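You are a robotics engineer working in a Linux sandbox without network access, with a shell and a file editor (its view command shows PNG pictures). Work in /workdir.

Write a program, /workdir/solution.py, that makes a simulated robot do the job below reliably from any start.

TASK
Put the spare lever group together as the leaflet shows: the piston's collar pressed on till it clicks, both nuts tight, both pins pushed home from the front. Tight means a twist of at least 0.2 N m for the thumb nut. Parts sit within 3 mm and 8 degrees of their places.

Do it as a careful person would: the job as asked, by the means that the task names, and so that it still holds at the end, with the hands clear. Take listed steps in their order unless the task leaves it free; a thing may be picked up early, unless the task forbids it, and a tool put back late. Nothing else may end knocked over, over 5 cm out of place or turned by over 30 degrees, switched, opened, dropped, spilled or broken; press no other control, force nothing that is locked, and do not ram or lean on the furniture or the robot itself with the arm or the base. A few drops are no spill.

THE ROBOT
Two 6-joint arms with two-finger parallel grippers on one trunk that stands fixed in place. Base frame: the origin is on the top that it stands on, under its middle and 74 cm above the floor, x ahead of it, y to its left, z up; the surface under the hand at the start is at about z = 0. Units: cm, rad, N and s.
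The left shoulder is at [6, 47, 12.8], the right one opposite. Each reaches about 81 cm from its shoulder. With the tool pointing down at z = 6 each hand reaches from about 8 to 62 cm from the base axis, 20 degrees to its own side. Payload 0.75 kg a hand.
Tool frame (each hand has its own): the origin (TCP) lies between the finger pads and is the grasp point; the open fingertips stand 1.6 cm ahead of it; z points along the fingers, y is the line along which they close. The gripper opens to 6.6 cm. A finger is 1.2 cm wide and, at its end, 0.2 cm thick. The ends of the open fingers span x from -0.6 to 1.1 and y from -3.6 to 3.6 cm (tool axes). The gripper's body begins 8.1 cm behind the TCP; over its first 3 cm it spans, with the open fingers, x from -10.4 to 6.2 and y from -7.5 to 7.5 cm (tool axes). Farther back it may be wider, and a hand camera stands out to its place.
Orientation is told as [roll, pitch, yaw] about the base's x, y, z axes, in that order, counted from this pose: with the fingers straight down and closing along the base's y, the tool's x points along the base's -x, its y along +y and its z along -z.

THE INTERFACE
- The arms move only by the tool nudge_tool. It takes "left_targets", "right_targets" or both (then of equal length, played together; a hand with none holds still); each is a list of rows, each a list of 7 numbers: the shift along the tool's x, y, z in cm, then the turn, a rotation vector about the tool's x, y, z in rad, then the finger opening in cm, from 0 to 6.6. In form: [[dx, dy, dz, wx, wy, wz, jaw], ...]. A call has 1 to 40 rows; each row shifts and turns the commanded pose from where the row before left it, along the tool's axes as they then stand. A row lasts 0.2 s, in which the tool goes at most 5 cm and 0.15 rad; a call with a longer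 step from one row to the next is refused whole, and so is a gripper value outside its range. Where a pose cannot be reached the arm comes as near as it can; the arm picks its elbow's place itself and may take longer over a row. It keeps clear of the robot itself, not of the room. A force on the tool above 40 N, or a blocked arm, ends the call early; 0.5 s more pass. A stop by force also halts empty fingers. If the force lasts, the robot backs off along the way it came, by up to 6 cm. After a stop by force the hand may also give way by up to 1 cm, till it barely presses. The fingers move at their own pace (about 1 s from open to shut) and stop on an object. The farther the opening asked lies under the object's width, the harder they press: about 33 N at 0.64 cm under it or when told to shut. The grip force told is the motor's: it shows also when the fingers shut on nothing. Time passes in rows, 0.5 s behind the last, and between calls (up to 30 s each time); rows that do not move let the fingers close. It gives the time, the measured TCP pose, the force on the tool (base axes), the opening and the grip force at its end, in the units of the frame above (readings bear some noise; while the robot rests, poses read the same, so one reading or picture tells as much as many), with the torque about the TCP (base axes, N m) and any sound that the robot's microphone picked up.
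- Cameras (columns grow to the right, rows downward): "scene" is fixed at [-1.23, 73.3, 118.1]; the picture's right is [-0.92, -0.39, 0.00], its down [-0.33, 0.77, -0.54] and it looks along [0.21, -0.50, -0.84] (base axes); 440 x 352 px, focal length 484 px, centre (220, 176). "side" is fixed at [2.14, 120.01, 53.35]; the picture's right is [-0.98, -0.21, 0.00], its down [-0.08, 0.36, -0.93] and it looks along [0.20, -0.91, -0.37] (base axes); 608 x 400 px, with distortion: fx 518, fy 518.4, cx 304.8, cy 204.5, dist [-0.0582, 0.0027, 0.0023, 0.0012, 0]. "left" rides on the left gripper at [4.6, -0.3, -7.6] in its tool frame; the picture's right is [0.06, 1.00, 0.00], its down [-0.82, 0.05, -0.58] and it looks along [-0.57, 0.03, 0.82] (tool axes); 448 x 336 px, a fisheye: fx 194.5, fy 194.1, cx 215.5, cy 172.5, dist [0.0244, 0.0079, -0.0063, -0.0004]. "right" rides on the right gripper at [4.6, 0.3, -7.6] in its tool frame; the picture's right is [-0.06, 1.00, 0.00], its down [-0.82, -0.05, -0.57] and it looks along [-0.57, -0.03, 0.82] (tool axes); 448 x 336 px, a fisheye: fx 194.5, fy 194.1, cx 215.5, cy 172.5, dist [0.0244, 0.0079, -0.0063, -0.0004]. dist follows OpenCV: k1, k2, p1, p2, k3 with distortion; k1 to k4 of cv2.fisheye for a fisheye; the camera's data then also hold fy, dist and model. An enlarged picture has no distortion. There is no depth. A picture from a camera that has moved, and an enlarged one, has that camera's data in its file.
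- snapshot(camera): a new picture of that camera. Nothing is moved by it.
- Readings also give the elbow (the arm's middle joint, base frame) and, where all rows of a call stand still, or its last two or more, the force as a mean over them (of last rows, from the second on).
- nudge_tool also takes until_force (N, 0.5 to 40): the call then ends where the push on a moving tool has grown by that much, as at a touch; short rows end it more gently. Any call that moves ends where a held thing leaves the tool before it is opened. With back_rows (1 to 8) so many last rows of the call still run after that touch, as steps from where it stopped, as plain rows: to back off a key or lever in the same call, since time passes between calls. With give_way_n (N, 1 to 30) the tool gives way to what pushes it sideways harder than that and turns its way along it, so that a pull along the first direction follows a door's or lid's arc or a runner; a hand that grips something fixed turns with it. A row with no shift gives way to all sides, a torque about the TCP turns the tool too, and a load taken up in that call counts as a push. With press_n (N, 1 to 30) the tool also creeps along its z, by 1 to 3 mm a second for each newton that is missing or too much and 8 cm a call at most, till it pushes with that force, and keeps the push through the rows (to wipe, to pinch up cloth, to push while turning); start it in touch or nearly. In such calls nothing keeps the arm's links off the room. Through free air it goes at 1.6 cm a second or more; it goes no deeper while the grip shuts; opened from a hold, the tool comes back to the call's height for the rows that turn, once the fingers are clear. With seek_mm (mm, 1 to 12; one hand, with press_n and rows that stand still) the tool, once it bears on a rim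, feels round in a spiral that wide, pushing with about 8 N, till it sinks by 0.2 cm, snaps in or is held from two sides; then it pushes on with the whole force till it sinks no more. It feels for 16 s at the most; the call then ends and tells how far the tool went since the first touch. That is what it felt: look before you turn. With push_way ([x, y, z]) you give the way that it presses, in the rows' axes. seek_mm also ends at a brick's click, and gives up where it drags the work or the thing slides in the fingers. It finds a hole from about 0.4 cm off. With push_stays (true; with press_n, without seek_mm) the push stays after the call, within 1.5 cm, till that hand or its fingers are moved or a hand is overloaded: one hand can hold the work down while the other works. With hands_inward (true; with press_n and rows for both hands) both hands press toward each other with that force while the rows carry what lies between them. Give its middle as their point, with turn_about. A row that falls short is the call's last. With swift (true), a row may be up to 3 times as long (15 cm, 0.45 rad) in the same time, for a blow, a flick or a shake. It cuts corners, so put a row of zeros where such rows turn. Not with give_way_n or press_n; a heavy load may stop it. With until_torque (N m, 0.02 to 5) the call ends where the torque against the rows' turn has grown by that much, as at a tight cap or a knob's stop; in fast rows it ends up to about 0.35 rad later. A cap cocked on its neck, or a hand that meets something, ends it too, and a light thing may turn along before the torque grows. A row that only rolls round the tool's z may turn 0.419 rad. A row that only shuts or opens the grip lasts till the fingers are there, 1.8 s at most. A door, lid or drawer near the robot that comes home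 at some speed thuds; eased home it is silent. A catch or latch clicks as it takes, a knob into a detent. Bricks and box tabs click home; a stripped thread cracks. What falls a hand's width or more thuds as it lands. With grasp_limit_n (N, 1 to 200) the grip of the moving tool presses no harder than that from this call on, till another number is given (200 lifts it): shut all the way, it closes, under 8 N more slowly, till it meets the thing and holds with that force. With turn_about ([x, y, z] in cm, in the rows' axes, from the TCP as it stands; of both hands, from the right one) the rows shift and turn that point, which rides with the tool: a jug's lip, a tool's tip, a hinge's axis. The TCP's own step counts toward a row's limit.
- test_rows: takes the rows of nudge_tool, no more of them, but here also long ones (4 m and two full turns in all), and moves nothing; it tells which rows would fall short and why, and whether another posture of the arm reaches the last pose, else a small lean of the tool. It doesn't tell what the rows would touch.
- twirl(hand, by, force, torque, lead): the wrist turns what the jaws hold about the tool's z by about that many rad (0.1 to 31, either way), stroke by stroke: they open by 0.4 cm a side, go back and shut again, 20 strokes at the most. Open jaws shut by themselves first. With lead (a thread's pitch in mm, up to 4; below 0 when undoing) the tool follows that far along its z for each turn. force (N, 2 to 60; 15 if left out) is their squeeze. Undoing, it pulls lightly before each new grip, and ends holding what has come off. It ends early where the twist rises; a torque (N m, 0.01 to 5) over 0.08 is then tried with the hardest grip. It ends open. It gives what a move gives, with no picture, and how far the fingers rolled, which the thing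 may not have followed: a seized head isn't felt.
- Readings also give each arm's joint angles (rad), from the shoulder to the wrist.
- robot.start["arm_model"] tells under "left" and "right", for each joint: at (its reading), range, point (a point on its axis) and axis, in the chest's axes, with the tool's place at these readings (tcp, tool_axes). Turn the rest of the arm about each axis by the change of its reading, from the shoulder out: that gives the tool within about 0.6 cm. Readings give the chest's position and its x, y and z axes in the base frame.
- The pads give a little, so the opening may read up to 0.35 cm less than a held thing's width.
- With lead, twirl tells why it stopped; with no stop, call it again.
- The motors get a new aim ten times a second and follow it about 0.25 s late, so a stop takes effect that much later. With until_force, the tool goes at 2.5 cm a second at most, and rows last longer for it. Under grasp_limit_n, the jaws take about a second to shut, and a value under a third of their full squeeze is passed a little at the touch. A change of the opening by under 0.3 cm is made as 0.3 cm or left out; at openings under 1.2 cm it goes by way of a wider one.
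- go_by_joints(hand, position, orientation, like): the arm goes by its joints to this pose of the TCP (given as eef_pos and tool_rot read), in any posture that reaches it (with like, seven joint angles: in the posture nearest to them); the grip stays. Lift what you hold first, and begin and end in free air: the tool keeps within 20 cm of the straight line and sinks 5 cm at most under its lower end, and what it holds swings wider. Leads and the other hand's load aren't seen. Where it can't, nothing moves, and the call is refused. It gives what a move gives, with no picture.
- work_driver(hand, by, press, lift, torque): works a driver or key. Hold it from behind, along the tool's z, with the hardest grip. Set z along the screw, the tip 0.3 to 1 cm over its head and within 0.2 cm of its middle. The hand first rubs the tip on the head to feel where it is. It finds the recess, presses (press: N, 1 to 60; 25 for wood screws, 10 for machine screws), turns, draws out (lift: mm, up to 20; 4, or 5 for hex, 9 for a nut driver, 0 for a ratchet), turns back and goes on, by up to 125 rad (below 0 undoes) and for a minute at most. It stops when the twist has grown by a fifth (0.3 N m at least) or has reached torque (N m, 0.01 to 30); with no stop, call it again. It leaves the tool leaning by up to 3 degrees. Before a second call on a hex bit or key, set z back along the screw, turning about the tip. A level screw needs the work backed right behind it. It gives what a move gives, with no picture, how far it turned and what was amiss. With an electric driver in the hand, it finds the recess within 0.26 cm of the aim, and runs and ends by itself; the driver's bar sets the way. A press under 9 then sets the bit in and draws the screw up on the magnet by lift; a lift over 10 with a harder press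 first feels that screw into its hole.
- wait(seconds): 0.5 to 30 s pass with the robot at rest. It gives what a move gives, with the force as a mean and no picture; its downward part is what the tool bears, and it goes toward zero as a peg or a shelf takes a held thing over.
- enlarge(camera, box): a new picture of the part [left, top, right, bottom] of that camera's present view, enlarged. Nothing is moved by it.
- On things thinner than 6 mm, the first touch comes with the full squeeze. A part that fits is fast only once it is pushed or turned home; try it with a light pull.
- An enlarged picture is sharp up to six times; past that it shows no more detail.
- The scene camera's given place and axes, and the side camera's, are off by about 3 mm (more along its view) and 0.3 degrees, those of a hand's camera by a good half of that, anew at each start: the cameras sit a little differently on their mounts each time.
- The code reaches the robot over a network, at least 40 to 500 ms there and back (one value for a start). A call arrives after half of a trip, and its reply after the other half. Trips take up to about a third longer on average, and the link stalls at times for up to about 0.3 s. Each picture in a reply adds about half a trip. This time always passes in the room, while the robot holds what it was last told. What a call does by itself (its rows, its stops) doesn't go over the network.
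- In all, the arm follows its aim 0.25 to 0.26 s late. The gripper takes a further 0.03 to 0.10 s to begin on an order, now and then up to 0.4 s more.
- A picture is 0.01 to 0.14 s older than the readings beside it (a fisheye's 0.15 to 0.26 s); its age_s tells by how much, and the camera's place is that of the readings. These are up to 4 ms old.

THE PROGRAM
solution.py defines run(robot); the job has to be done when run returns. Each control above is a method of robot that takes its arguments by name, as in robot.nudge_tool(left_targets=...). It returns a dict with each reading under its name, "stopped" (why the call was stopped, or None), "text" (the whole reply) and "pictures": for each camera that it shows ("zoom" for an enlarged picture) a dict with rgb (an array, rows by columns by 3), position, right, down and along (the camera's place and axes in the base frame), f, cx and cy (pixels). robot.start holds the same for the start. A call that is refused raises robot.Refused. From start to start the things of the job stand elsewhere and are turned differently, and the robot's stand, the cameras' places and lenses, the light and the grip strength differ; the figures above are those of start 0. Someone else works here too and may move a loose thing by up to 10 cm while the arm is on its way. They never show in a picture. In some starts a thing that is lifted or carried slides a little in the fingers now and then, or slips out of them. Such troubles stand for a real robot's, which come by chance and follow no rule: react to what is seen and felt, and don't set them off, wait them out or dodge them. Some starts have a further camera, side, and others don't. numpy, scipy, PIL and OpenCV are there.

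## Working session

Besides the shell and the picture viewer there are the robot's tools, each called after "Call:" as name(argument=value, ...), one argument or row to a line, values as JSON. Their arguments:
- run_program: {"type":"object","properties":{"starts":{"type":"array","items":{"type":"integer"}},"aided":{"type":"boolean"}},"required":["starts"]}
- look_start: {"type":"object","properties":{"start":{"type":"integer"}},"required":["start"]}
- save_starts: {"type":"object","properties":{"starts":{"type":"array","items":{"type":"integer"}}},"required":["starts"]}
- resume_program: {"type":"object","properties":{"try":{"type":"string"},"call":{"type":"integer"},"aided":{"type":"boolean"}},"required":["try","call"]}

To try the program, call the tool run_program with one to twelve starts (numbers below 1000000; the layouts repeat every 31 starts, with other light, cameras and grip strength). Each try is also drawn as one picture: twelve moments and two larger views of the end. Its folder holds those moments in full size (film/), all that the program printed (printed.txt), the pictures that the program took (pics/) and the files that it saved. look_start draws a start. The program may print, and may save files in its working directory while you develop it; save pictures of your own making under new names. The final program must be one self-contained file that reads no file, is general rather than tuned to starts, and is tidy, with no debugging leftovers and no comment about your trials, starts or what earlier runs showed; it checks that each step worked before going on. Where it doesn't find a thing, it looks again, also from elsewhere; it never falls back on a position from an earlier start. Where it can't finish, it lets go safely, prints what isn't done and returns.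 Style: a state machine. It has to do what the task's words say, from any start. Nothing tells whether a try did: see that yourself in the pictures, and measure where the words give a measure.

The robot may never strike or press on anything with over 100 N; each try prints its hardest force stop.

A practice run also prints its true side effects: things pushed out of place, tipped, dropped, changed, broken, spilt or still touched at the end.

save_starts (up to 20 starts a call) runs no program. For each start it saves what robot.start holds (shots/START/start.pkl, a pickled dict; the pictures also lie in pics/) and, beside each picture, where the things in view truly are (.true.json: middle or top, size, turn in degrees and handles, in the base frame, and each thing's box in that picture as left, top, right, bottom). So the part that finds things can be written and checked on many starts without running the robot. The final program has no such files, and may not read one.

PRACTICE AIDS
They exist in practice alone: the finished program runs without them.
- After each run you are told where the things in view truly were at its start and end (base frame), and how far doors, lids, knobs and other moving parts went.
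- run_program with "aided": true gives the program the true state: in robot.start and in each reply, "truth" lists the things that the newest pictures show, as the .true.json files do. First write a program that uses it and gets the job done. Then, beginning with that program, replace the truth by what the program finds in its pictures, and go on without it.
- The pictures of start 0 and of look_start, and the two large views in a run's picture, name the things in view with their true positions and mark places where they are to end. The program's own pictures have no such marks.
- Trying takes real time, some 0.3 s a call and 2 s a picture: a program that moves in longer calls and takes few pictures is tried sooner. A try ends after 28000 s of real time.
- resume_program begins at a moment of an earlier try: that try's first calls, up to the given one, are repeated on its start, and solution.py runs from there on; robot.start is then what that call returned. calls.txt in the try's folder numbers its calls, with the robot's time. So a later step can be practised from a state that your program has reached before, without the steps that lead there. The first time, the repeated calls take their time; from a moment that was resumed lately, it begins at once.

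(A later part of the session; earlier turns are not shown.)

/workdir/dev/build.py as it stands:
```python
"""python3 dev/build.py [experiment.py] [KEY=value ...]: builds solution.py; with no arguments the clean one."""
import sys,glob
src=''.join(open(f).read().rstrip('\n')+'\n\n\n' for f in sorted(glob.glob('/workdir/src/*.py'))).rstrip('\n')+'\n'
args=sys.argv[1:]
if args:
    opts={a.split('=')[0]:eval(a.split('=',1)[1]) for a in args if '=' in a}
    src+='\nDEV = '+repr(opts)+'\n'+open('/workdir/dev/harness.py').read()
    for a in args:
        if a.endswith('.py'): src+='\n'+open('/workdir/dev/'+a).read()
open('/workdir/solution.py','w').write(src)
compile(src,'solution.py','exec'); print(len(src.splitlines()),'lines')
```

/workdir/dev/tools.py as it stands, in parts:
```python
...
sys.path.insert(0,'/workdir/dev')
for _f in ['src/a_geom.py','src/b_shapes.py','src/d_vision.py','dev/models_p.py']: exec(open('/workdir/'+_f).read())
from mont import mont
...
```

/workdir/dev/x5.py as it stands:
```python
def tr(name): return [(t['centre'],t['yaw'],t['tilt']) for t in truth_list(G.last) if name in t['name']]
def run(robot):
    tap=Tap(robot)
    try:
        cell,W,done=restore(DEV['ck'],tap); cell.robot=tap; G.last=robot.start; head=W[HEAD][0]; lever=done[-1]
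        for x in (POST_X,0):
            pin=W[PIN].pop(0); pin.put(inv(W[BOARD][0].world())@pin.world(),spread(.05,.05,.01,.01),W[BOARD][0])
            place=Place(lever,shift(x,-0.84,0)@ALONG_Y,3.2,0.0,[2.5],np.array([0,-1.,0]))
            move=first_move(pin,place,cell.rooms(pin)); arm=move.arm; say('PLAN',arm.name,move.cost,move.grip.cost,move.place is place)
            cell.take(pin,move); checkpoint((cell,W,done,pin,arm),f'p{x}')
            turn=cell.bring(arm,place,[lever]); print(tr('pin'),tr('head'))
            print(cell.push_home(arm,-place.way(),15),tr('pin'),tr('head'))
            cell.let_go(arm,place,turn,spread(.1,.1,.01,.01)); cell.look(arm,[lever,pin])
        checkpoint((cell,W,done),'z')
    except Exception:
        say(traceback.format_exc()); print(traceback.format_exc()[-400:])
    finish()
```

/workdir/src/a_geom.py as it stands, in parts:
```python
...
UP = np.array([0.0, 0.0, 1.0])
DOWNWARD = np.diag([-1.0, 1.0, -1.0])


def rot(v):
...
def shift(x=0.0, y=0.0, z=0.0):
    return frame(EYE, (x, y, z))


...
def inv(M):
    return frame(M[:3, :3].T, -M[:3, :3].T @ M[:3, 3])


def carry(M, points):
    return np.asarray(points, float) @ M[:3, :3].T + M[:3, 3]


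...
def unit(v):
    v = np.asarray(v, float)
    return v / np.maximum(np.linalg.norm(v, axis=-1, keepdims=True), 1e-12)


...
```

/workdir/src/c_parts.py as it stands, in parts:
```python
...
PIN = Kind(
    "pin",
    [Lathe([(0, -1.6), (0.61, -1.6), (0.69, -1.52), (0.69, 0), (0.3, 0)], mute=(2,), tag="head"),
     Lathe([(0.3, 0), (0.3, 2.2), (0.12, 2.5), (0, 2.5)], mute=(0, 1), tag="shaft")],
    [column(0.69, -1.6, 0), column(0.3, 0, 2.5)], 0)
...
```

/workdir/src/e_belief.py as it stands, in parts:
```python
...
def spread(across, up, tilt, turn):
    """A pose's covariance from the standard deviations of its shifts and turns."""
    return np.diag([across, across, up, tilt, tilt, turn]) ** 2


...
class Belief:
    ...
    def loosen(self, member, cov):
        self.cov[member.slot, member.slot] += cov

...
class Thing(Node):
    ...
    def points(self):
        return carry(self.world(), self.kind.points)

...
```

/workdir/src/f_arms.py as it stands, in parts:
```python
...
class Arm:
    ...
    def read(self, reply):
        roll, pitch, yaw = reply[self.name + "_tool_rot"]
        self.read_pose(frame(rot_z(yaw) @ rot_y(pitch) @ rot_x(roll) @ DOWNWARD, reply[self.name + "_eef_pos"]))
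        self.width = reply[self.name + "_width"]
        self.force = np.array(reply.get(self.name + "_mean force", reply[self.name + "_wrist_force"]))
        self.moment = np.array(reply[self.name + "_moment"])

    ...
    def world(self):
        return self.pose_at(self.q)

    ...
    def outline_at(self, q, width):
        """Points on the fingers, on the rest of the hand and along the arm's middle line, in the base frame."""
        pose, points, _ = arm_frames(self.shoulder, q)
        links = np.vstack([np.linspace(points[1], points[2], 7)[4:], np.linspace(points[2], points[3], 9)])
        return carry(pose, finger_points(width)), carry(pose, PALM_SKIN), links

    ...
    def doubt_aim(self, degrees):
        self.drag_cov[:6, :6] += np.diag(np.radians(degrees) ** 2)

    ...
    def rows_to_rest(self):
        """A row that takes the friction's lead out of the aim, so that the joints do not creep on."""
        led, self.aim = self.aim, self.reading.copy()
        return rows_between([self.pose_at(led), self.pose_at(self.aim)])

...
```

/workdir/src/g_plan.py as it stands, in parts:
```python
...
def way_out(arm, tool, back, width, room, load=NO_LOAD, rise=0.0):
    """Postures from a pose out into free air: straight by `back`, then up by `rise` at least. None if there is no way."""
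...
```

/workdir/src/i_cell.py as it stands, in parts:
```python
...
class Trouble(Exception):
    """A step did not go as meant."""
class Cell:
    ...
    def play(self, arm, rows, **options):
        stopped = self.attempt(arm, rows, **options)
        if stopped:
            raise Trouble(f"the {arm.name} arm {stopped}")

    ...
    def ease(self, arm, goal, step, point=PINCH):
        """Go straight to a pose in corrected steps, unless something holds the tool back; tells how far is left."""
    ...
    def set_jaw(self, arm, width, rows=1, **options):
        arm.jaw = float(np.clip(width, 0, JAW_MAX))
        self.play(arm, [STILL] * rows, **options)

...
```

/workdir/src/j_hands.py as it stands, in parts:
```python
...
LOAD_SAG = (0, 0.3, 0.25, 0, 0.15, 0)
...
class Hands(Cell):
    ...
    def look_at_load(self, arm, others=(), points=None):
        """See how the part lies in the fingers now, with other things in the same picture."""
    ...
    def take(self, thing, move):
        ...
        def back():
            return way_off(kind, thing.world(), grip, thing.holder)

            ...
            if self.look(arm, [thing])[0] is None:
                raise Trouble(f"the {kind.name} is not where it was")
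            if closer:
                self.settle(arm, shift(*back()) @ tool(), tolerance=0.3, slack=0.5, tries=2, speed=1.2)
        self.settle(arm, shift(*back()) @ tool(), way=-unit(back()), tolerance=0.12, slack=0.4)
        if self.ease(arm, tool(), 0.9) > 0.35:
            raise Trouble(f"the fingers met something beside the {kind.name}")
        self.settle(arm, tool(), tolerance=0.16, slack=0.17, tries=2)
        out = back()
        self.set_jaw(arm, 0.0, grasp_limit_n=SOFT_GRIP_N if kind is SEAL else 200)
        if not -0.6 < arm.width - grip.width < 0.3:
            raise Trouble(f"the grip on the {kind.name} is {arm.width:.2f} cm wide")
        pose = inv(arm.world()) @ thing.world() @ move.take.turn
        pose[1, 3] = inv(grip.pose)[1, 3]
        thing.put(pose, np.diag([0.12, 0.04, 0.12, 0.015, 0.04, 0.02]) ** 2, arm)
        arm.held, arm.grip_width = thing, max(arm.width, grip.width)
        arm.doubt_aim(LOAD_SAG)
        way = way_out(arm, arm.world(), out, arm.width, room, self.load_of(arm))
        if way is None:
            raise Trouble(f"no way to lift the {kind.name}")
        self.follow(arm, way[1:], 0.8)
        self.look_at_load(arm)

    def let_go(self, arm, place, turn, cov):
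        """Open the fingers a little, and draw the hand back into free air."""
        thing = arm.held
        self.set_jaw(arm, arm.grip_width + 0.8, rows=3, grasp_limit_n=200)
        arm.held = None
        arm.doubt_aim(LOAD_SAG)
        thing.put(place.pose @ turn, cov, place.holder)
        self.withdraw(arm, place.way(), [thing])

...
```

View /tmp/m.png

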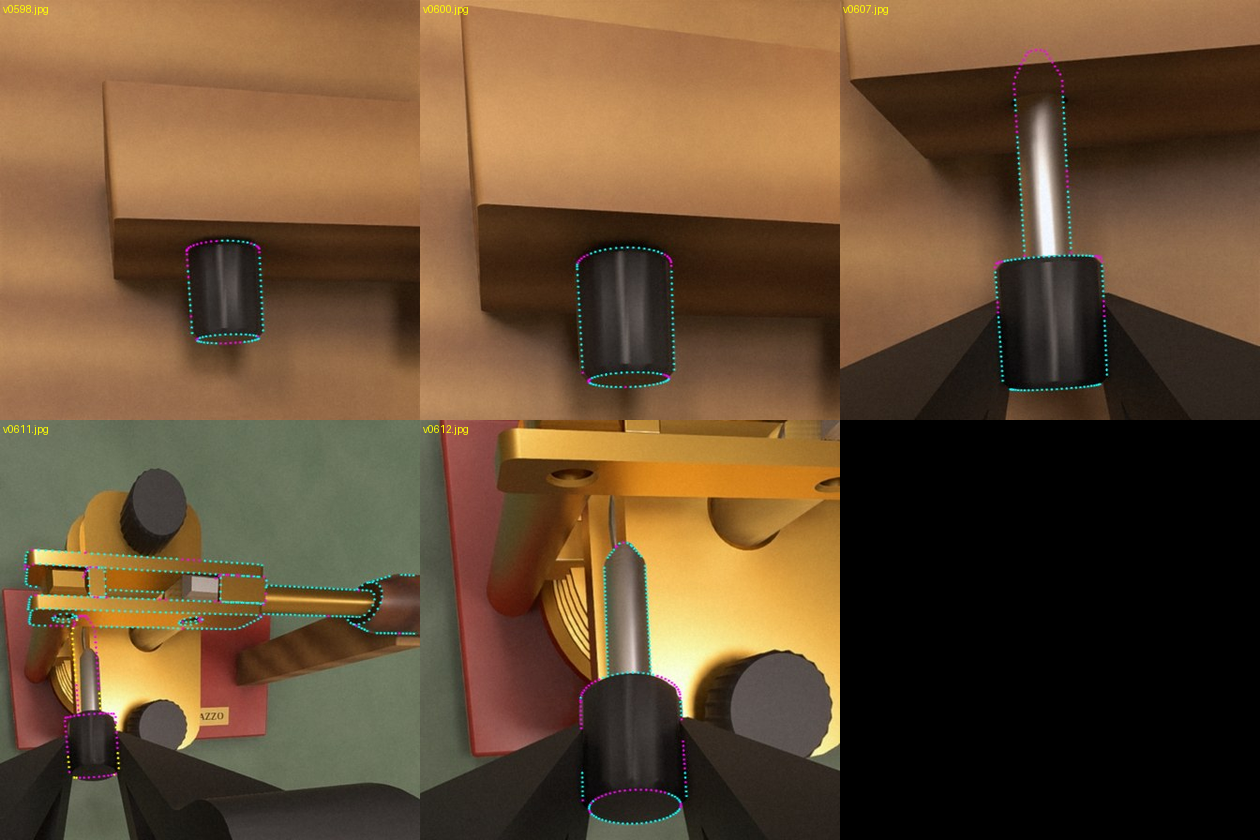

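View /workdir/runs/037_start0/film.png

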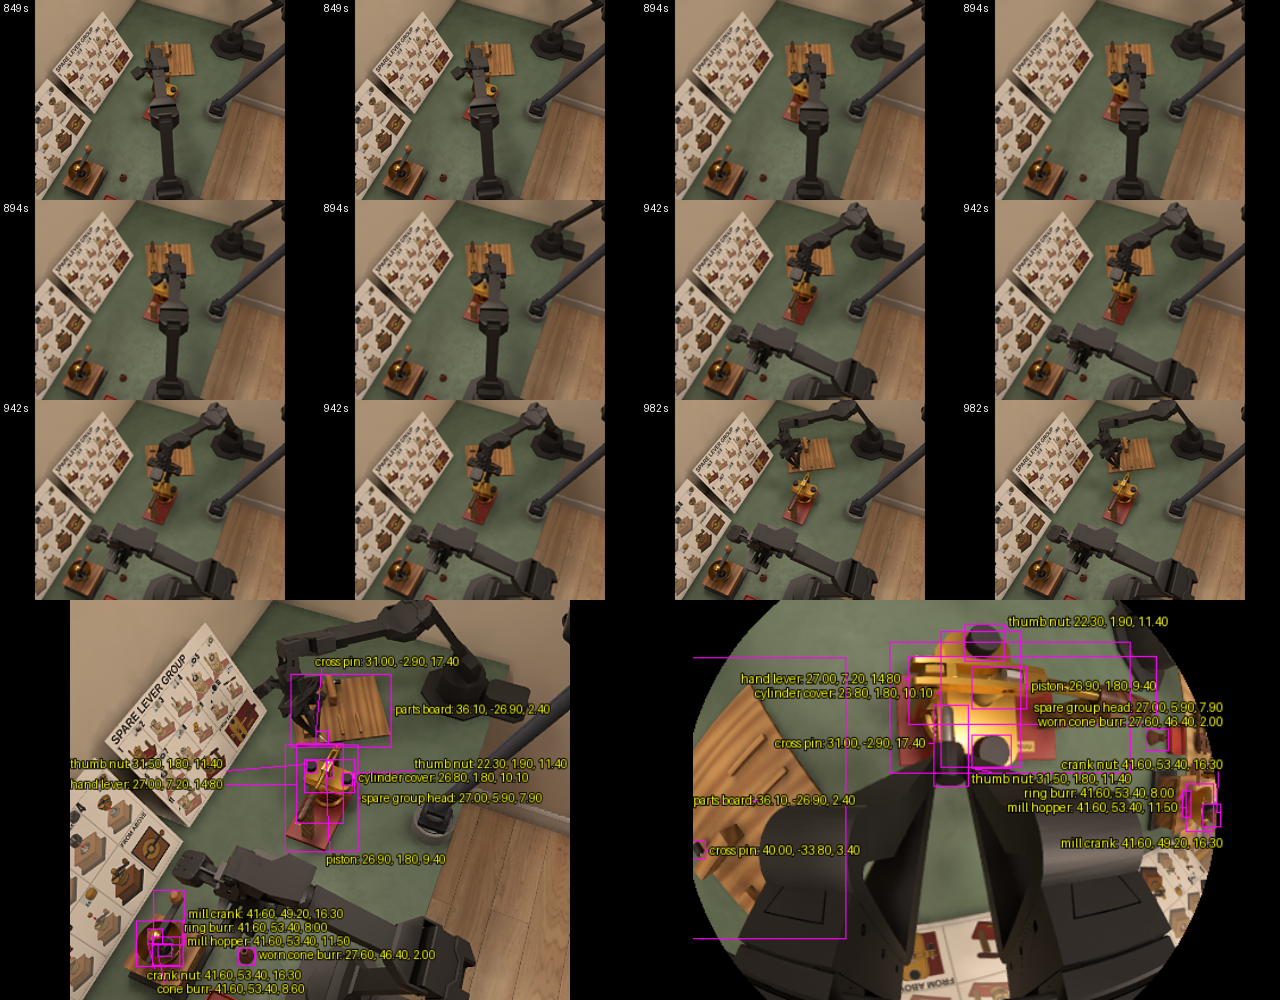

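```bash
cd /workdir; python3 - <<'EOF'
p='src/j_hands.py'; s=open(p).read()
s=s.replace('''        out = back()
        self.set_jaw(arm, 0.0,''','''        out, holder = back(), thing.holder
        self.play(arm, arm.rows_to_rest())
        self.set_jaw(arm, 0.0,''')
s=s.replace('''        arm.doubt_aim(LOAD_SAG)
        way = way_out(arm, arm.world(), out,''','''        arm.doubt_aim(LOAD_SAG)
        if kind is PIN and holder:
            self.draw_out(arm, holder, unit(out))
            out = UP
        way = way_out(arm, arm.world(), out,''')
s=s.replace('''    def let_go(self''','''    def draw_out(self, arm, holder, way):
        """Pull the held pin from its hole till the tip is seen to be clear, since a light holder may follow it."""
        pin = arm.held
        mouth = inv(holder.world()) @ pin.world()
        for _ in range(4):
            left = 3.2 - (pin.world() - holder.world() @ mouth)[:3, 3] @ way
            if left < 0.3:
                return
            self.ease(arm, shift(*way * left - UP * 0.04) @ arm.world(), 0.7)
            self.belief.loosen(holder, spread(0.5, 0, 0, 0.03))
            self.look_at_load(arm, [holder], np.vstack([pin.points(), carry(holder.world() @ mouth, outline_at(3.0))]))
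        raise Trouble("the pin does not come out")

    def let_go(self''')
s=s.replace("carry(holder.world() @ mouth, outline_at(3.0))","carry(holder.world() @ mouth, CUBE * 2.5)")
open(p,'w').write(s)
p='src/a_geom.py'; s=open(p).read()
s=s.replace('''DOWNWARD = np.diag([-1.0, 1.0, -1.0])
''','''DOWNWARD = np.diag([-1.0, 1.0, -1.0])
CUBE = np.array(list(itertools.product((-1.0, 1.0), repeat=3)))
''')
open(p,'w').write(s)
EOF
python3 dev/build.py x1.py x5.py "ck='/workdir/runs/036_start0/ck_y.pkl'" "watch=('parts board','cross pin')"
```

```text
1996 lines
```

Call:
resume_program(
  try="036_start0",
  call=594,
  aided=true,
)

```text
start 0: the program ran to its end; ended at 1063 s after 82 calls; force stops 0; side effects: none; picture: runs/038_start0/film.png
truly, at the start (base frame, cm): spare group head middle [27.0, 6.0, 7.9], turned 89.0 degrees; cylinder liner middle [47.2, 15.1, 3.2], turned 58.0 degrees; piston middle [42.8, 34.7, 6.4], turned -104.0 degrees; piston seal middle [23.0, 31.2, 0.4], turned -112.0 degrees; piston seal middle [28.5, 39.6, 0.4], turned -136.0 degrees; spacer ring middle [39.2, 6.1, 0.4], turned 13.0 degrees; cylinder cover middle [29.2, -18.7, 2.3], turned -63.0 degrees; hand lever middle [42.4, -19.5, 3.9], turned -63.0 degrees; cross pin middle [36.0, -26.0, 3.4], turned -63.0 degrees; cross pin middle [38.2, -30.4, 3.4], turned -63.0 degrees; piston collar middle [34.5, 25.3, 0.8], turned -52.0 degrees; thumb nut middle [26.9, -29.9, 1.6], turned -63.0 degrees; thumb nut middle [31.8, -35.2, 1.6], turned 98.0 degrees; parts board middle [34.3, -23.4, 2.4], turned -63.0 degrees; lever group leaflet middle [64.3, 2.2, 13.3], turned -91.0 degrees; mill crank middle [41.6, 49.2, 16.3], turned -90.0 degrees
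truly, at the end (base frame, cm): spare group head middle [27.0, 5.9, 7.9], turned 89.0 degrees; cylinder liner middle [26.9, 1.8, 6.4], turned 134.0 degrees; piston middle [26.9, 1.8, 9.4], turned -92.0 degrees; cylinder cover middle [26.8, 1.8, 10.1], turned 89.0 degrees; hand lever middle [26.9, 7.2, 14.8], turned 89.0 degrees; cross pin middle [27.3, -3.0, 14.8], turned 89.0 degrees; cross pin middle [27.4, 1.8, 14.8], turned 92.0 degrees; thumb nut middle [31.5, 1.8, 11.4], turned -79.0 degrees; thumb nut middle [22.3, 1.9, 11.4], turned 21.0 degrees; mill crank middle [41.6, 49.2, 16.3], turned -90.0 degrees; crank nut middle [41.6, 53.4, 16.3], turned -90.0 degrees; mill hopper middle [41.6, 53.4, 11.5], turned -90.0 degrees; worn cone burr middle [27.6, 46.4, 2.0], turned -90.0 degrees; parts board middle [33.4, -24.3, 2.4], turned -66.0 degrees; ring burr middle [41.6, 53.4, 8.0], turned -90.0 degrees; cone burr middle [41.6, 53.4, 8.6], turned -90.0 degrees
[([27.3, -3.0, 14.8], 89.0, 88)] [([27.0, 5.9, 7.9], 89.0, 0)]
False [([27.2, -3.0, 14.8], 89.0, 88)] [([27.0, 5.9, 7.9], 89.0, 0)]
[([27.2, -3.0, 14.8], 89.0, 94), ([27.3, 1.8, 14.9], 88.0, 89)] [([27.0, 5.9, 7.9], 89.0, 0)]
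False [([27.3, -3.0, 14.8], 89.0, 94), ([27.3, 1.8, 14.9], 88.0, 89)] [([27.0, 5.9, 7.9], 89.0, 0)]
calls 676 t 1062.8 real 76 cpu 7
```

```bash
cd /workdir; cut -c1-200 runs/038_start0/log.txt | sed -n '18,85p'
```

```text
 603  964.7     settled across 0.04 along -0.05 turn 0.4 band [0.13 0.79 0.29 0.16 0.11 0.19]
 604  965.5   . nudge r 1  pos [ 33.79 -27.8    4.12] F [-2.1 -1.9 -3. ] M [ 0.12 -0.08  0.06] w 2.81 0.0  [(3.4, 91), (2.4, 0)]
 605  966.7   . nudge r 1 {'grasp_limit_n': 200} pos [ 33.85 -27.77   4.15] F [ 1.9  2.7 -0.1] M [-0.14  0.15 -0.13] w 1.23 32.6  [(3.4, 91), (2.4, 0)]
 605  966.7   ease(right,_,0.70)
 606  967.8    . nudge r 2  pos [ 33.38 -27.88   4.12] F [ 0.6  0.4 -0.4] M [ 0.16 -0.01  0.04] w 1.23 33.0  [(3.4, 90), (2.4, 0)]
 607  968.8    . nudge r 2  pos [ 32.7  -28.33   4.15] F [ 6.9  6.3 -1.9] M [-0.18  0.14 -0.08] w 1.23 32.7  [(3.4, 91), (2.4, 0)]
 608  969.8    . nudge r 2  pos [ 32.14 -28.56   4.19] F [ 5.2  4.2 -3.2] M [ 0.07 -0.04 -0.02] w 1.23 32.6  [(3.4, 90), (2.4, 0)]
 609  970.9    . nudge r 2  pos [ 31.66 -28.86   4.14] F [ 6.2  4.8 -1.2] M [0.16 0.02 0.04] w 1.23 33.4  [(3.4, 90), (2.4, 0)]
 610  971.9    . nudge r 2  pos [ 31.07 -29.21   4.11] F [ 5.2  3.1 -0.3] M [0.21 0.02 0.09] w 1.23 32.7  [(3.4, 90), (2.4, 0)]
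 610  971.9    -> 0.10
 611  971.9     see pin OK score 0.65 n 101 chi 2.2 off [-0.04 -0.13  0.12] [ 0.5 -0.  -0. ] sd 0.14 err [ 0.21 -0.09 -0.12] tilt 89.0/90 yaw 11.8/-63.0 cpu 0.1
 611  971.9     see parts board OK score 0.77 n 327 chi 9.6 off [0.24 0.42 0.29] [-0.7  0.1  0.7] sd 0.51 err [ 0.29  0.02 -0.  ] tilt 0.1/0 yaw -64.0/-64.0 cpu 0.6
 611  971.9   ease(right,_,0.70)
 612  973.8    . nudge r 2  pos [ 30.52 -29.65   4.2 ] F [ 6.7  4.8 -0.2] M [0.2  0.02 0.05] w 1.23 32.6  [(3.5, 90), (3.4, 91), (2.4, 0)]
 612  973.8    -> 0.00
 613  973.8     see pin OK score 0.63 n 101 chi 0.2 off [-0.01 -0.01  0.03] [-0.1 -0.   0.1] sd 0.09 err [ 0.32 -0.07  0.  ] tilt 88.6/90 yaw 11.9/-63.0 cpu 0.1
 613  973.8     see parts board OK score 0.80 n 339 chi 0.9 off [0.02 0.05 0.02] [-0.1  0.1 -0.1] sd 0.50 err [ 0.26 -0.   -0.  ] tilt 0.1/0 yaw -63.9/-64.0 cpu 0.6
 614  976.0   . nudge r 4  pos [ 30.23 -29.67   8.07] F [ 0.6  1.2 -6.1] M [ 0.15 -0.12  0.13] w 1.23 32.7  [(7.4, 90), (3.4, 91), (2.4, 0)]
 615  976.0     see pin OK score 0.70 n 214 chi 0.4 off [-0.    0.   -0.04] [ 0.4 -0.   0. ] sd 0.08 err [ 0.27 -0.09  0.04] tilt 88.9/90 yaw 11.6/-64.0 cpu 0.1
 615  976.0  CHECKPOINT p-4.8 615
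 615  976.0  bring(right,_,_)
 615  976.0   park(left)
 615  976.0   travel(right,_)
 616  977.7    . nudge r 4  pos [ 29.9  -29.63  16.11] F [ 1.   1.1 -5.8] M [ 0.1  -0.15  0.08] w 1.23 33.1  [(15.5, 90), (3.4, 91), (2.4, 0)]
 617  986.4    . nudge r 40  pos [33.08 -4.34 19.34] F [-10.8  -9.9  -4.9] M [ 0.07 -0.18 -0.08] w 1.23 33.1  [(17.3, 84), (3.4, 91), (2.4, 0)]
 618  988.1    . nudge r 5  pos [33.   -3.71 19.4 ] F [-10.9 -11.8  -4.4] M [ 0.07 -0.2  -0.11] w 1.23 33.1  [(17.5, 88), (3.4, 91), (2.4, 0)]
 619  988.1     see pin OK score 0.76 n 100 chi 0.3 off [ 0.   -0.02  0.03] [ 0.2 -0.   0.1] sd 0.07 err [ 0.04  0.02 -0.  ] tilt 90.2/88 yaw 165.6/89.0 cpu 0.1
 619  988.1     see lever OK score 0.75 n 528 chi 7.8 off [ 0.15  0.12 -0.13] [0.4 0.2 0.4] sd 0.13 err [-0.15 -0.08 -0.04] tilt 0.2/0 yaw 89.8/89.0 cpu 0.2
 620  989.6   . nudge r 2  pos [33.08 -3.57 16.2 ] F [10.9 11.3  1.8] M [-0.14  0.13  0.06] w 1.23 32.7  [(14.2, 89), (2.4, 0)]
 621  990.6   . nudge r 2  pos [33.06 -3.6  16.72] F [10.5 10.7  1.7] M [-0.02  0.05  0.07] w 1.23 32.8  [(14.7, 88), (2.4, 0)]
 621  990.6     settled across 0.13 along 0.07 turn 0.2 band [0.13 1.08 0.32 0.14 0.11 0.19]
 622  990.6     see pin OK score 0.60 n 94 chi 0.0 off [0.   0.   0.01] [-0.1  0.  -0.1] sd 0.08 err [-0.01 -0.09 -0.13] tilt 90.3/88 yaw 164.9/89.0 cpu 0.1
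 622  990.6     see lever OK score 0.76 n 524 chi 1.6 off [ 0.01 -0.01 -0.02] [ 0.3 -0.1  0. ] sd 0.05 err [-0.15 -0.08 -0.03] tilt 0.1/0 yaw 89.8/89.0 cpu 0.1
 623  992.1   . nudge r 2  pos [32.82 -3.58 16.87] F [11.1 10.8  1.6] M [-0.1  -0.05  0.01] w 1.23 33.4  [(14.9, 89), (2.4, 0)]
 623  992.1     settled across 0.07 along 0.17 turn 0.4 band [0.13 1.09 0.33 0.14 0.11 0.19]
 623  992.1   ease(right,_,1.20,_)
 624  993.1    . nudge r 2  pos [31.58 -3.63 16.79] F [8.3 9.2 1.4] M [-0.06  0.15  0.12] w 1.23 33.2  [(14.8, 88), (2.4, 0)]
 624  993.1    -> -0.06
 624  993.1   ease(right,_,0.80,_)
 625  994.2    . nudge r 2  pos [30.98 -3.58 16.8 ] F [ 9.7 10.9  1.8] M [-0.1   0.17  0.1 ] w 1.23 32.8  [(14.8, 88), (2.4, 0)]
 626  995.2    . nudge r 2  pos [30.41 -3.56 16.8 ] F [10.  10.6  0.9] M [-0.08  0.15  0.1 ] w 1.23 32.8  [(14.8, 88), (2.4, 0)]
 627  996.2    . nudge r 2  pos [29.77 -3.56 16.78] F [10.6 11.8  1.6] M [-0.09  0.09  0.09] w 1.23 33.3  [(14.8, 88), (2.4, 0)]
 627  996.2    -> -0.00
 627  996.2  push_home(right,_,15)
 628  997.6   . nudge r 4  pos [29.75 -3.56 16.79] F [ 9.1 12.1  0.2] M [-0.1   0.11  0.05] w 1.23 33.4  [(14.8, 88), (2.4, 0)]
 628  997.6   -> False
 628  997.6  let_go(right,_,_,_)
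 629  999.1   . nudge r 3 {'grasp_limit_n': 200} pos [29.66 -3.64 16.87] F [ 2.8  2.5 -2.4] M [ 0.09 -0.01  0.  ] w 2.22 0.0  [(14.8, 94), (2.4, 0)]
 629  999.1   withdraw(right,_,_)
 630 1000.5    . nudge r 4  pos [30.78 -3.75 19.98] F [ -9.5 -10.4  -4.4] M [ 0.09 -0.15 -0.1 ] w 2.22 0.2  [(14.8, 94), (2.4, 0)]
 631 1000.5    see lever OK score 0.74 n 538 chi 1.4 off [ 0.05 -0.02  0.  ] [-0.   0.1  0.1] sd 0.06 err [-0.15 -0.08 -0.03] tilt 0.1/0 yaw 89.7/89.0 cpu 0.1
 631 1000.5    see pin OK score 0.48 n 77 chi 2.0 off [ 0.02  0.07 -0.  ] [ 0.9 -0.2  0.6] sd 0.11 err [-0.04 -0.09  0.  ] tilt 89.6/94 yaw 164.7/89.0 cpu 0.1
 631 1000.5  PLAN right 0.5805381673461919 0.140625 True
 631 1000.5  take(pin,_)
 631 1000.5   park(left)
 632 1002.0   . nudge r 1  pos [30.81 -3.73 19.96] F [ -9.5 -10.   -4.8] M [ 0.09 -0.16 -0.11] w 2.74 0.2  [(14.8, 94), (2.4, 0)]
 632 1002.0   travel(right,_)
 633 1010.7    . nudge r 40  pos [ 32.81 -31.74  16.17] F [5.2 4.8 1. ] M [-0.1   0.14 -0.18] w 2.74 0.0  [(14.8, 94), (2.4, 0)]
 634 1012.5    . nudge r 6  pos [ 32.77 -32.98  16.02] F [4.3 5.5 1.2] M [-0.11  0.11 -0.18] w 2.74 0.1  [(14.8, 94), (2.4, 0)]
 635 1014.3    . nudge r 6  pos [ 32.89 -33.44   8.02] F [-0.7  1.1  3.7] M [-0.16  0.05 -0.16] w 2.74 0.0  [(14.8, 94), (2.4, 0)]
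 636 1014.3     see pin OK score 0.53 n 106 chi 9.0 off [0.22 0.2  0.3 ] [ 0.4 -0.1  0.9] sd 0.14 err [ 0.36  0.06 -0.02] tilt 89.6/91 yaw -63.3/-64.0 cpu 0.1
 637 1015.6   . nudge r 2  pos [ 32.94 -33.81   3.81] F [0.1 1.4 3.8] M [-0.14  0.02 -0.14] w 2.74 0.1  [(14.8, 94), (3.4, 91), (2.4, 0)]
 637 1015.6     settled across 0.04 along 0.01 turn 0.3 band [0.1  0.83 0.35 0.15 0.1  0.2 ]
 638 1015.6     see pin OK score 0.60 n 141 chi 2.9 off [-0.02 -0.01  0.07] [ 0.6 -0.2  0.7] sd 0.11 err [ 0.38  0.05 -0.03] tilt 89.2/91 yaw -63.4/-64.0 cpu 0.1
 639 1016.9   . nudge r 2  pos [ 32.86 -33.83   3.68] F [ 0.2  0.4 -2.5] M [-0.03 -0.02  0.  ] w 2.74 0.0  [(14.8, 94), (3.4, 91), (2.4, 0)]
 639 1016.9     settled across 0.08 along 0.10 turn 0.7 band [0.1  0.83 0.35 0.12 0.1  0.2 ]
 639 1016.9   ease(right,_,0.90)
 640 1017.9    . nudge r 2  pos [ 33.33 -33.71   3.73] F [-2.2  0.1 -1.1] M [-0.1  -0.03 -0.19] w 2.74 0.1  [(14.8, 94), (3.4, 91), (2.4, 0)]
```

```bash
cd /workdir; ls; wc -l src/*.py dev/*.py; cat src/a_geom.py src/b_shapes.py
```

```text
dev
pics
runs
shots
solution.py
src
start0
   107 src/a_geom.py
   153 src/b_shapes.py
   206 src/c_parts.py
   200 src/d_vision.py
   108 src/e_belief.py
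   184 src/f_arms.py
   193 src/g_plan.py
   101 src/h_moves.py
   187 src/i_cell.py
   163 src/j_hands.py
   182 src/k_fit.py
    26 dev/ba0.py
    47 dev/base0.py
    11 dev/build.py
    14 dev/c1.py
    17 dev/c2.py
    16 dev/c3.py
    26 dev/c4.py
    51 dev/c5.py
    50 dev/e2.py
    53 dev/e3.py
    27 dev/e4.py
    16 dev/e5.py
    23 dev/em1.py
    26 dev/em2.py
    55 dev/expl.py
    16 dev/f1.py
    16 dev/fr1.py
    15 dev/fr2.py
    11 dev/fr3.py
    25 dev/g1.py
     9 dev/gridview.py
   137 dev/harness.py
    40 dev/kin0.py
    24 dev/lay.py
    64 dev/models_p.py
    14 dev/mont.py
    14 dev/n1.py
    10 dev/off.py
    59 dev/tools.py
     8 dev/tr.py
    50 dev/x1.py
    28 dev/x2.py
    20 dev/x3.py
    18 dev/x4.py
    17 dev/x5.py
  2837 total
import itertools
import math

import cv2
import numpy as np
from scipy.spatial import ConvexHull
from scipy.spatial.transform import Rotation

# ---------------------------------------------------------------- geometry (cm, rad)

EYE = np.eye(3)
UP = np.array([0.0, 0.0, 1.0])
DOWNWARD = np.diag([-1.0, 1.0, -1.0])
CUBE = np.array(list(itertools.product((-1.0, 1.0), repeat=3)))


def rot(v):
    return cv2.Rodrigues(np.asarray(v, float).reshape(3, 1))[0]


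def rotvec(R):
    return Rotation.from_matrix(R).as_rotvec()


def rot_x(a):
    c, s = math.cos(a), math.sin(a)
    return np.array([[1.0, 0, 0], [0, c, -s], [0, s, c]])


def rot_y(a):
    c, s = math.cos(a), math.sin(a)
    return np.array([[c, 0, s], [0, 1.0, 0], [-s, 0, c]])


def rot_z(a):
    c, s = math.cos(a), math.sin(a)
    return np.array([[c, -s, 0], [s, c, 0], [0, 0, 1.0]])


def frame(R=EYE, p=(0, 0, 0)):
    M = np.eye(4)
    M[:3, :3] = R
    M[:3, 3] = p
    return M


def shift(x=0.0, y=0.0, z=0.0):
    return frame(EYE, (x, y, z))


def flat(x, y, z=0.0, yaw=0.0):
    return frame(rot_z(yaw), (x, y, z))


def inv(M):
    return frame(M[:3, :3].T, -M[:3, :3].T @ M[:3, 3])


def carry(M, points):
    return np.asarray(points, float) @ M[:3, :3].T + M[:3, 3]


def yaw_of(M):
    return math.atan2(M[1, 0] - M[0, 1], M[0, 0] + M[1, 1])


def tilt_of(M):
    return math.acos(min(1.0, max(-1.0, M[2, 2])))


def wrap(a, period=2 * math.pi):
    return (a + period / 2) % period - period / 2


def norm(v):
    return float(np.linalg.norm(v))


def unit(v):
    v = np.asarray(v, float)
    return v / np.maximum(np.linalg.norm(v, axis=-1, keepdims=True), 1e-12)


def skew(v):
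    return np.array([[0, -v[2], v[1]], [v[2], 0, -v[0]], [-v[1], v[0], 0.0]])


def nudged(M, step):
    """The pose M shifted by step[:3] and turned by step[3:] about its origin, in its parent's axes."""
    return frame(rot(step[3:]) @ M[:3, :3], M[:3, 3] + step[:3])


def gap(M, goal):
    """The step for which nudged(M, step) is the goal."""
    return np.r_[goal[:3, 3] - M[:3, 3], rotvec(goal[:3, :3] @ M[:3, :3].T)]


def blend(A, B, t):
    return nudged(A, gap(A, B) * t)


def turn_onto(a, b):
    """The least rotation that takes the direction a to the direction b."""
    axis = np.cross(a, b)
    return rot(unit(axis) * math.atan2(norm(axis), float(np.dot(a, b))))


# ---------------------------------------------------------------- shapes: their edges, and what they hide

class Lathe:
    """A surface of revolution about the z axis of `at`, from a profile of (radius, z) points.

    `mute` lists the profile points whose circles are not drawn; `walls` lists the
    profile segments that show an outline (all, if left out).
    """

    def __init__(self, profile, at=np.eye(4), mute=(), walls=None, tag=""):
        self.profile, self.at, self.tag = np.array(profile, float), at, tag
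        self.back, self.mute = np.linalg.inv(at), mute
        self.walls = range(len(profile) - 1) if walls is None else walls

    def edges(self, eye, step):
        points, tangents = [], []
        for i, (r, z) in enumerate(self.profile):
            if r > 0 and i not in self.mute:
                a = np.linspace(0, 2 * math.pi, max(12, int(2 * math.pi * r / step)), endpoint=False)
                points.append(np.c_[r * np.cos(a), r * np.sin(a), np.full(len(a), z)])
                tangents.append(np.c_[-np.sin(a), np.cos(a), 0 * a])
        e = carry(self.back, eye)
        for i in self.walls:
            (r0, z0), (r1, z1) = self.profile[i], self.profile[i + 1]
            if abs(z1 - z0) < 0.25:
                continue
            c = (r0 + (r1 - r0) / (z1 - z0) * (e[2] - z0)) / max(math.hypot(e[0], e[1]), 1e-6)
            if abs(c) < 1:
                for a in math.atan2(e[1], e[0]) + np.array([1, -1]) * math.acos(c):
                    p, d = line_samples((r0 * math.cos(a), r0 * math.sin(a), z0),
                                        (r1 * math.cos(a), r1 * math.sin(a), z1), step)
                    points.append(p)
                    tangents.append(d)
        if not points:
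            return np.zeros((0, 3)), np.zeros((0, 3))
        return carry(self.at, np.vstack(points)), np.vstack(tangents) @ self.at[:3, :3].T

    def hides(self, eye, points, last):
        e = carry(self.back, eye)
        d = carry(self.back, points) - e
        dd, ed, ee = d[:, 0] ** 2 + d[:, 1] ** 2, d[:, :2] @ e[:2], e[:2] @ e[:2]
        hidden = np.zeros(len(d), bool)
        if not (ee - ed ** 2 / (dd + 1e-12) < self.profile[:, 0].max() ** 2).any():
            return hidden
        for (r0, z0), (r1, z1) in zip(self.profile, self.profile[1:]):
            if abs(z1 - z0) < 1e-6:
                t = (z0 - e[2]) / (d[:, 2] + 1e-12)
                r = np.sqrt(np.abs(ee + 2 * ed * t + dd * t * t))
                hidden |= (t > 0) & (t < last) & (r > min(r0, r1)) & (r < max(r0, r1))
                continue
            k = (r1 - r0) / (z1 - z0)
            m, n = r0 + k * (e[2] - z0), k * d[:, 2]
            a, b, c = dd - n * n + 1e-12, ed - m * n, ee - m * m
            disc = b * b - a * c
            root = np.sqrt(np.maximum(disc, 0))
            for t in ((-b - root) / a, (-b + root) / a):
                z = e[2] + t * d[:, 2]
                hidden |= (disc > 1e-7 * np.abs(b * b)) & (t > 0) & (t < last) & (z > min(z0, z1)) & (z < max(z0, z1))
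        return hidden


class Hull:
    """A convex solid, given by its corners and by the lines on it that show as edges.

    `holes` are (centre, axis, radius) of round holes that one can look into.
    """

    def __init__(self, corners, lines=(), holes=(), at=np.eye(4), tag=""):
        self.corners, self.tag = carry(at, corners), tag
        self.lines = [carry(at, line) for line in lines]
        self.holes = [(carry(at, c), at[:3, :3] @ np.array(a, float), r) for c, a, r in holes]
        self.planes = np.unique(ConvexHull(self.corners).equations.round(6), axis=0)

    def edges(self, eye, step):
        parts = [line_samples(a, b, step) for a, b in self.lines]
        if not parts:
            return np.zeros((0, 3)), np.zeros((0, 3))
        return np.vstack([p for p, _ in parts]), np.vstack([d for _, d in parts])

    def hides(self, eye, points, last):
        d = points - eye
        height = self.planes[:, :3] @ eye + self.planes[:, 3] + 0.004
        rate = d @ self.planes[:, :3].T + 1e-12
        t = -height / rate
        enter = np.where(rate < 0, t, 0).max(1)
        leave = np.where(rate > 0, t, 9e9).min(1)
        hidden = (enter < leave) & (enter < last)
        for centre, axis, radius in self.holes:
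            off = eye + d * enter[:, None] - centre
            hidden &= np.linalg.norm(off - np.outer(off @ axis, axis), axis=1) > radius
        return hidden

    def distance(self, points):
        return (points @ self.planes[:, :3].T + self.planes[:, 3]).max(1)


def line_samples(a, b, step):
    a, b = np.array(a, float), np.array(b, float)
    n = max(1, int(round(norm(b - a) / step)))
    return a + np.outer((np.arange(n) + 0.5) / n, b - a), np.tile(unit(b - a), (n, 1))


def outline(x0, x1, y0, y1, r=0.0, n=4):
    """A rectangle with corners rounded by r."""
    if r == 0:
        return [(x1, y1), (x0, y1), (x0, y0), (x1, y0)]
    centres = outline(x0 + r, x1 - r, y0 + r, y1 - r)
    return [(x + r * math.cos(a), y + r * math.sin(a)) for i, (x, y) in enumerate(centres)
            for a in np.linspace(i, i + 1, n + 1) * math.pi / 2]


def loop(corners):
    return list(zip(corners, corners[1:] + corners[:1]))


def prism(shape, z0, z1, at=np.eye(4), holes=(), top=None, draw="bts", tag=""):
    """A solid between `shape` at z0 and `top` at z1; `draw` picks its bottom, top and side edges."""
    low = [(x, y, z0) for x, y in shape]
    high = [(x, y, z1) for x, y in (top or shape)]
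    lines = (loop(low) if "b" in draw else []) + (loop(high) if "t" in draw else [])
    if "s" in draw and len(shape) == 4:
        lines += list(zip(low, high))
    return Hull(low + high, lines, holes, at, tag)


def box(x0, x1, y0, y1, z0, z1, **more):
    return prism(outline(x0, x1, y0, y1), z0, z1, **more)


def bore(radius, chamfer, z0, z1, at=np.eye(4), tag=""):
    """The wall of a through hole with a chamfer at each end."""
    return Lathe([(radius + chamfer, z0), (radius, z0 + chamfer), (radius, z1 - chamfer), (radius + chamfer, z1)],
                 at, walls=(), tag=tag)


def visible_edges(body, eye, step, blockers=()):
    """Points and tangents on the edges of a body (a list of shapes) that an eye sees, and the shape of each.

    `blockers` are (pose, body) of other things, in this body's frame.
    """
    parts = [shape.edges(eye, step) for shape in body]
    points, tangents = np.vstack([p for p, _ in parts]), np.vstack([d for _, d in parts])
    owner = np.concatenate([np.full(len(p), i) for i, (p, _) in enumerate(parts)])
    for pose, shapes, play in [(np.eye(4), body, 0.04)] + [(*blocker, 0.3) for blocker in blockers]:
        back = inv(pose)
        for shape in shapes:
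            if len(points):
                last = 1 - play / np.linalg.norm(points - eye, axis=1)
                keep = ~shape.hides(carry(back, eye), carry(back, points), last)
                points, tangents, owner = points[keep], tangents[keep], owner[keep]
    return points, tangents, owner
```

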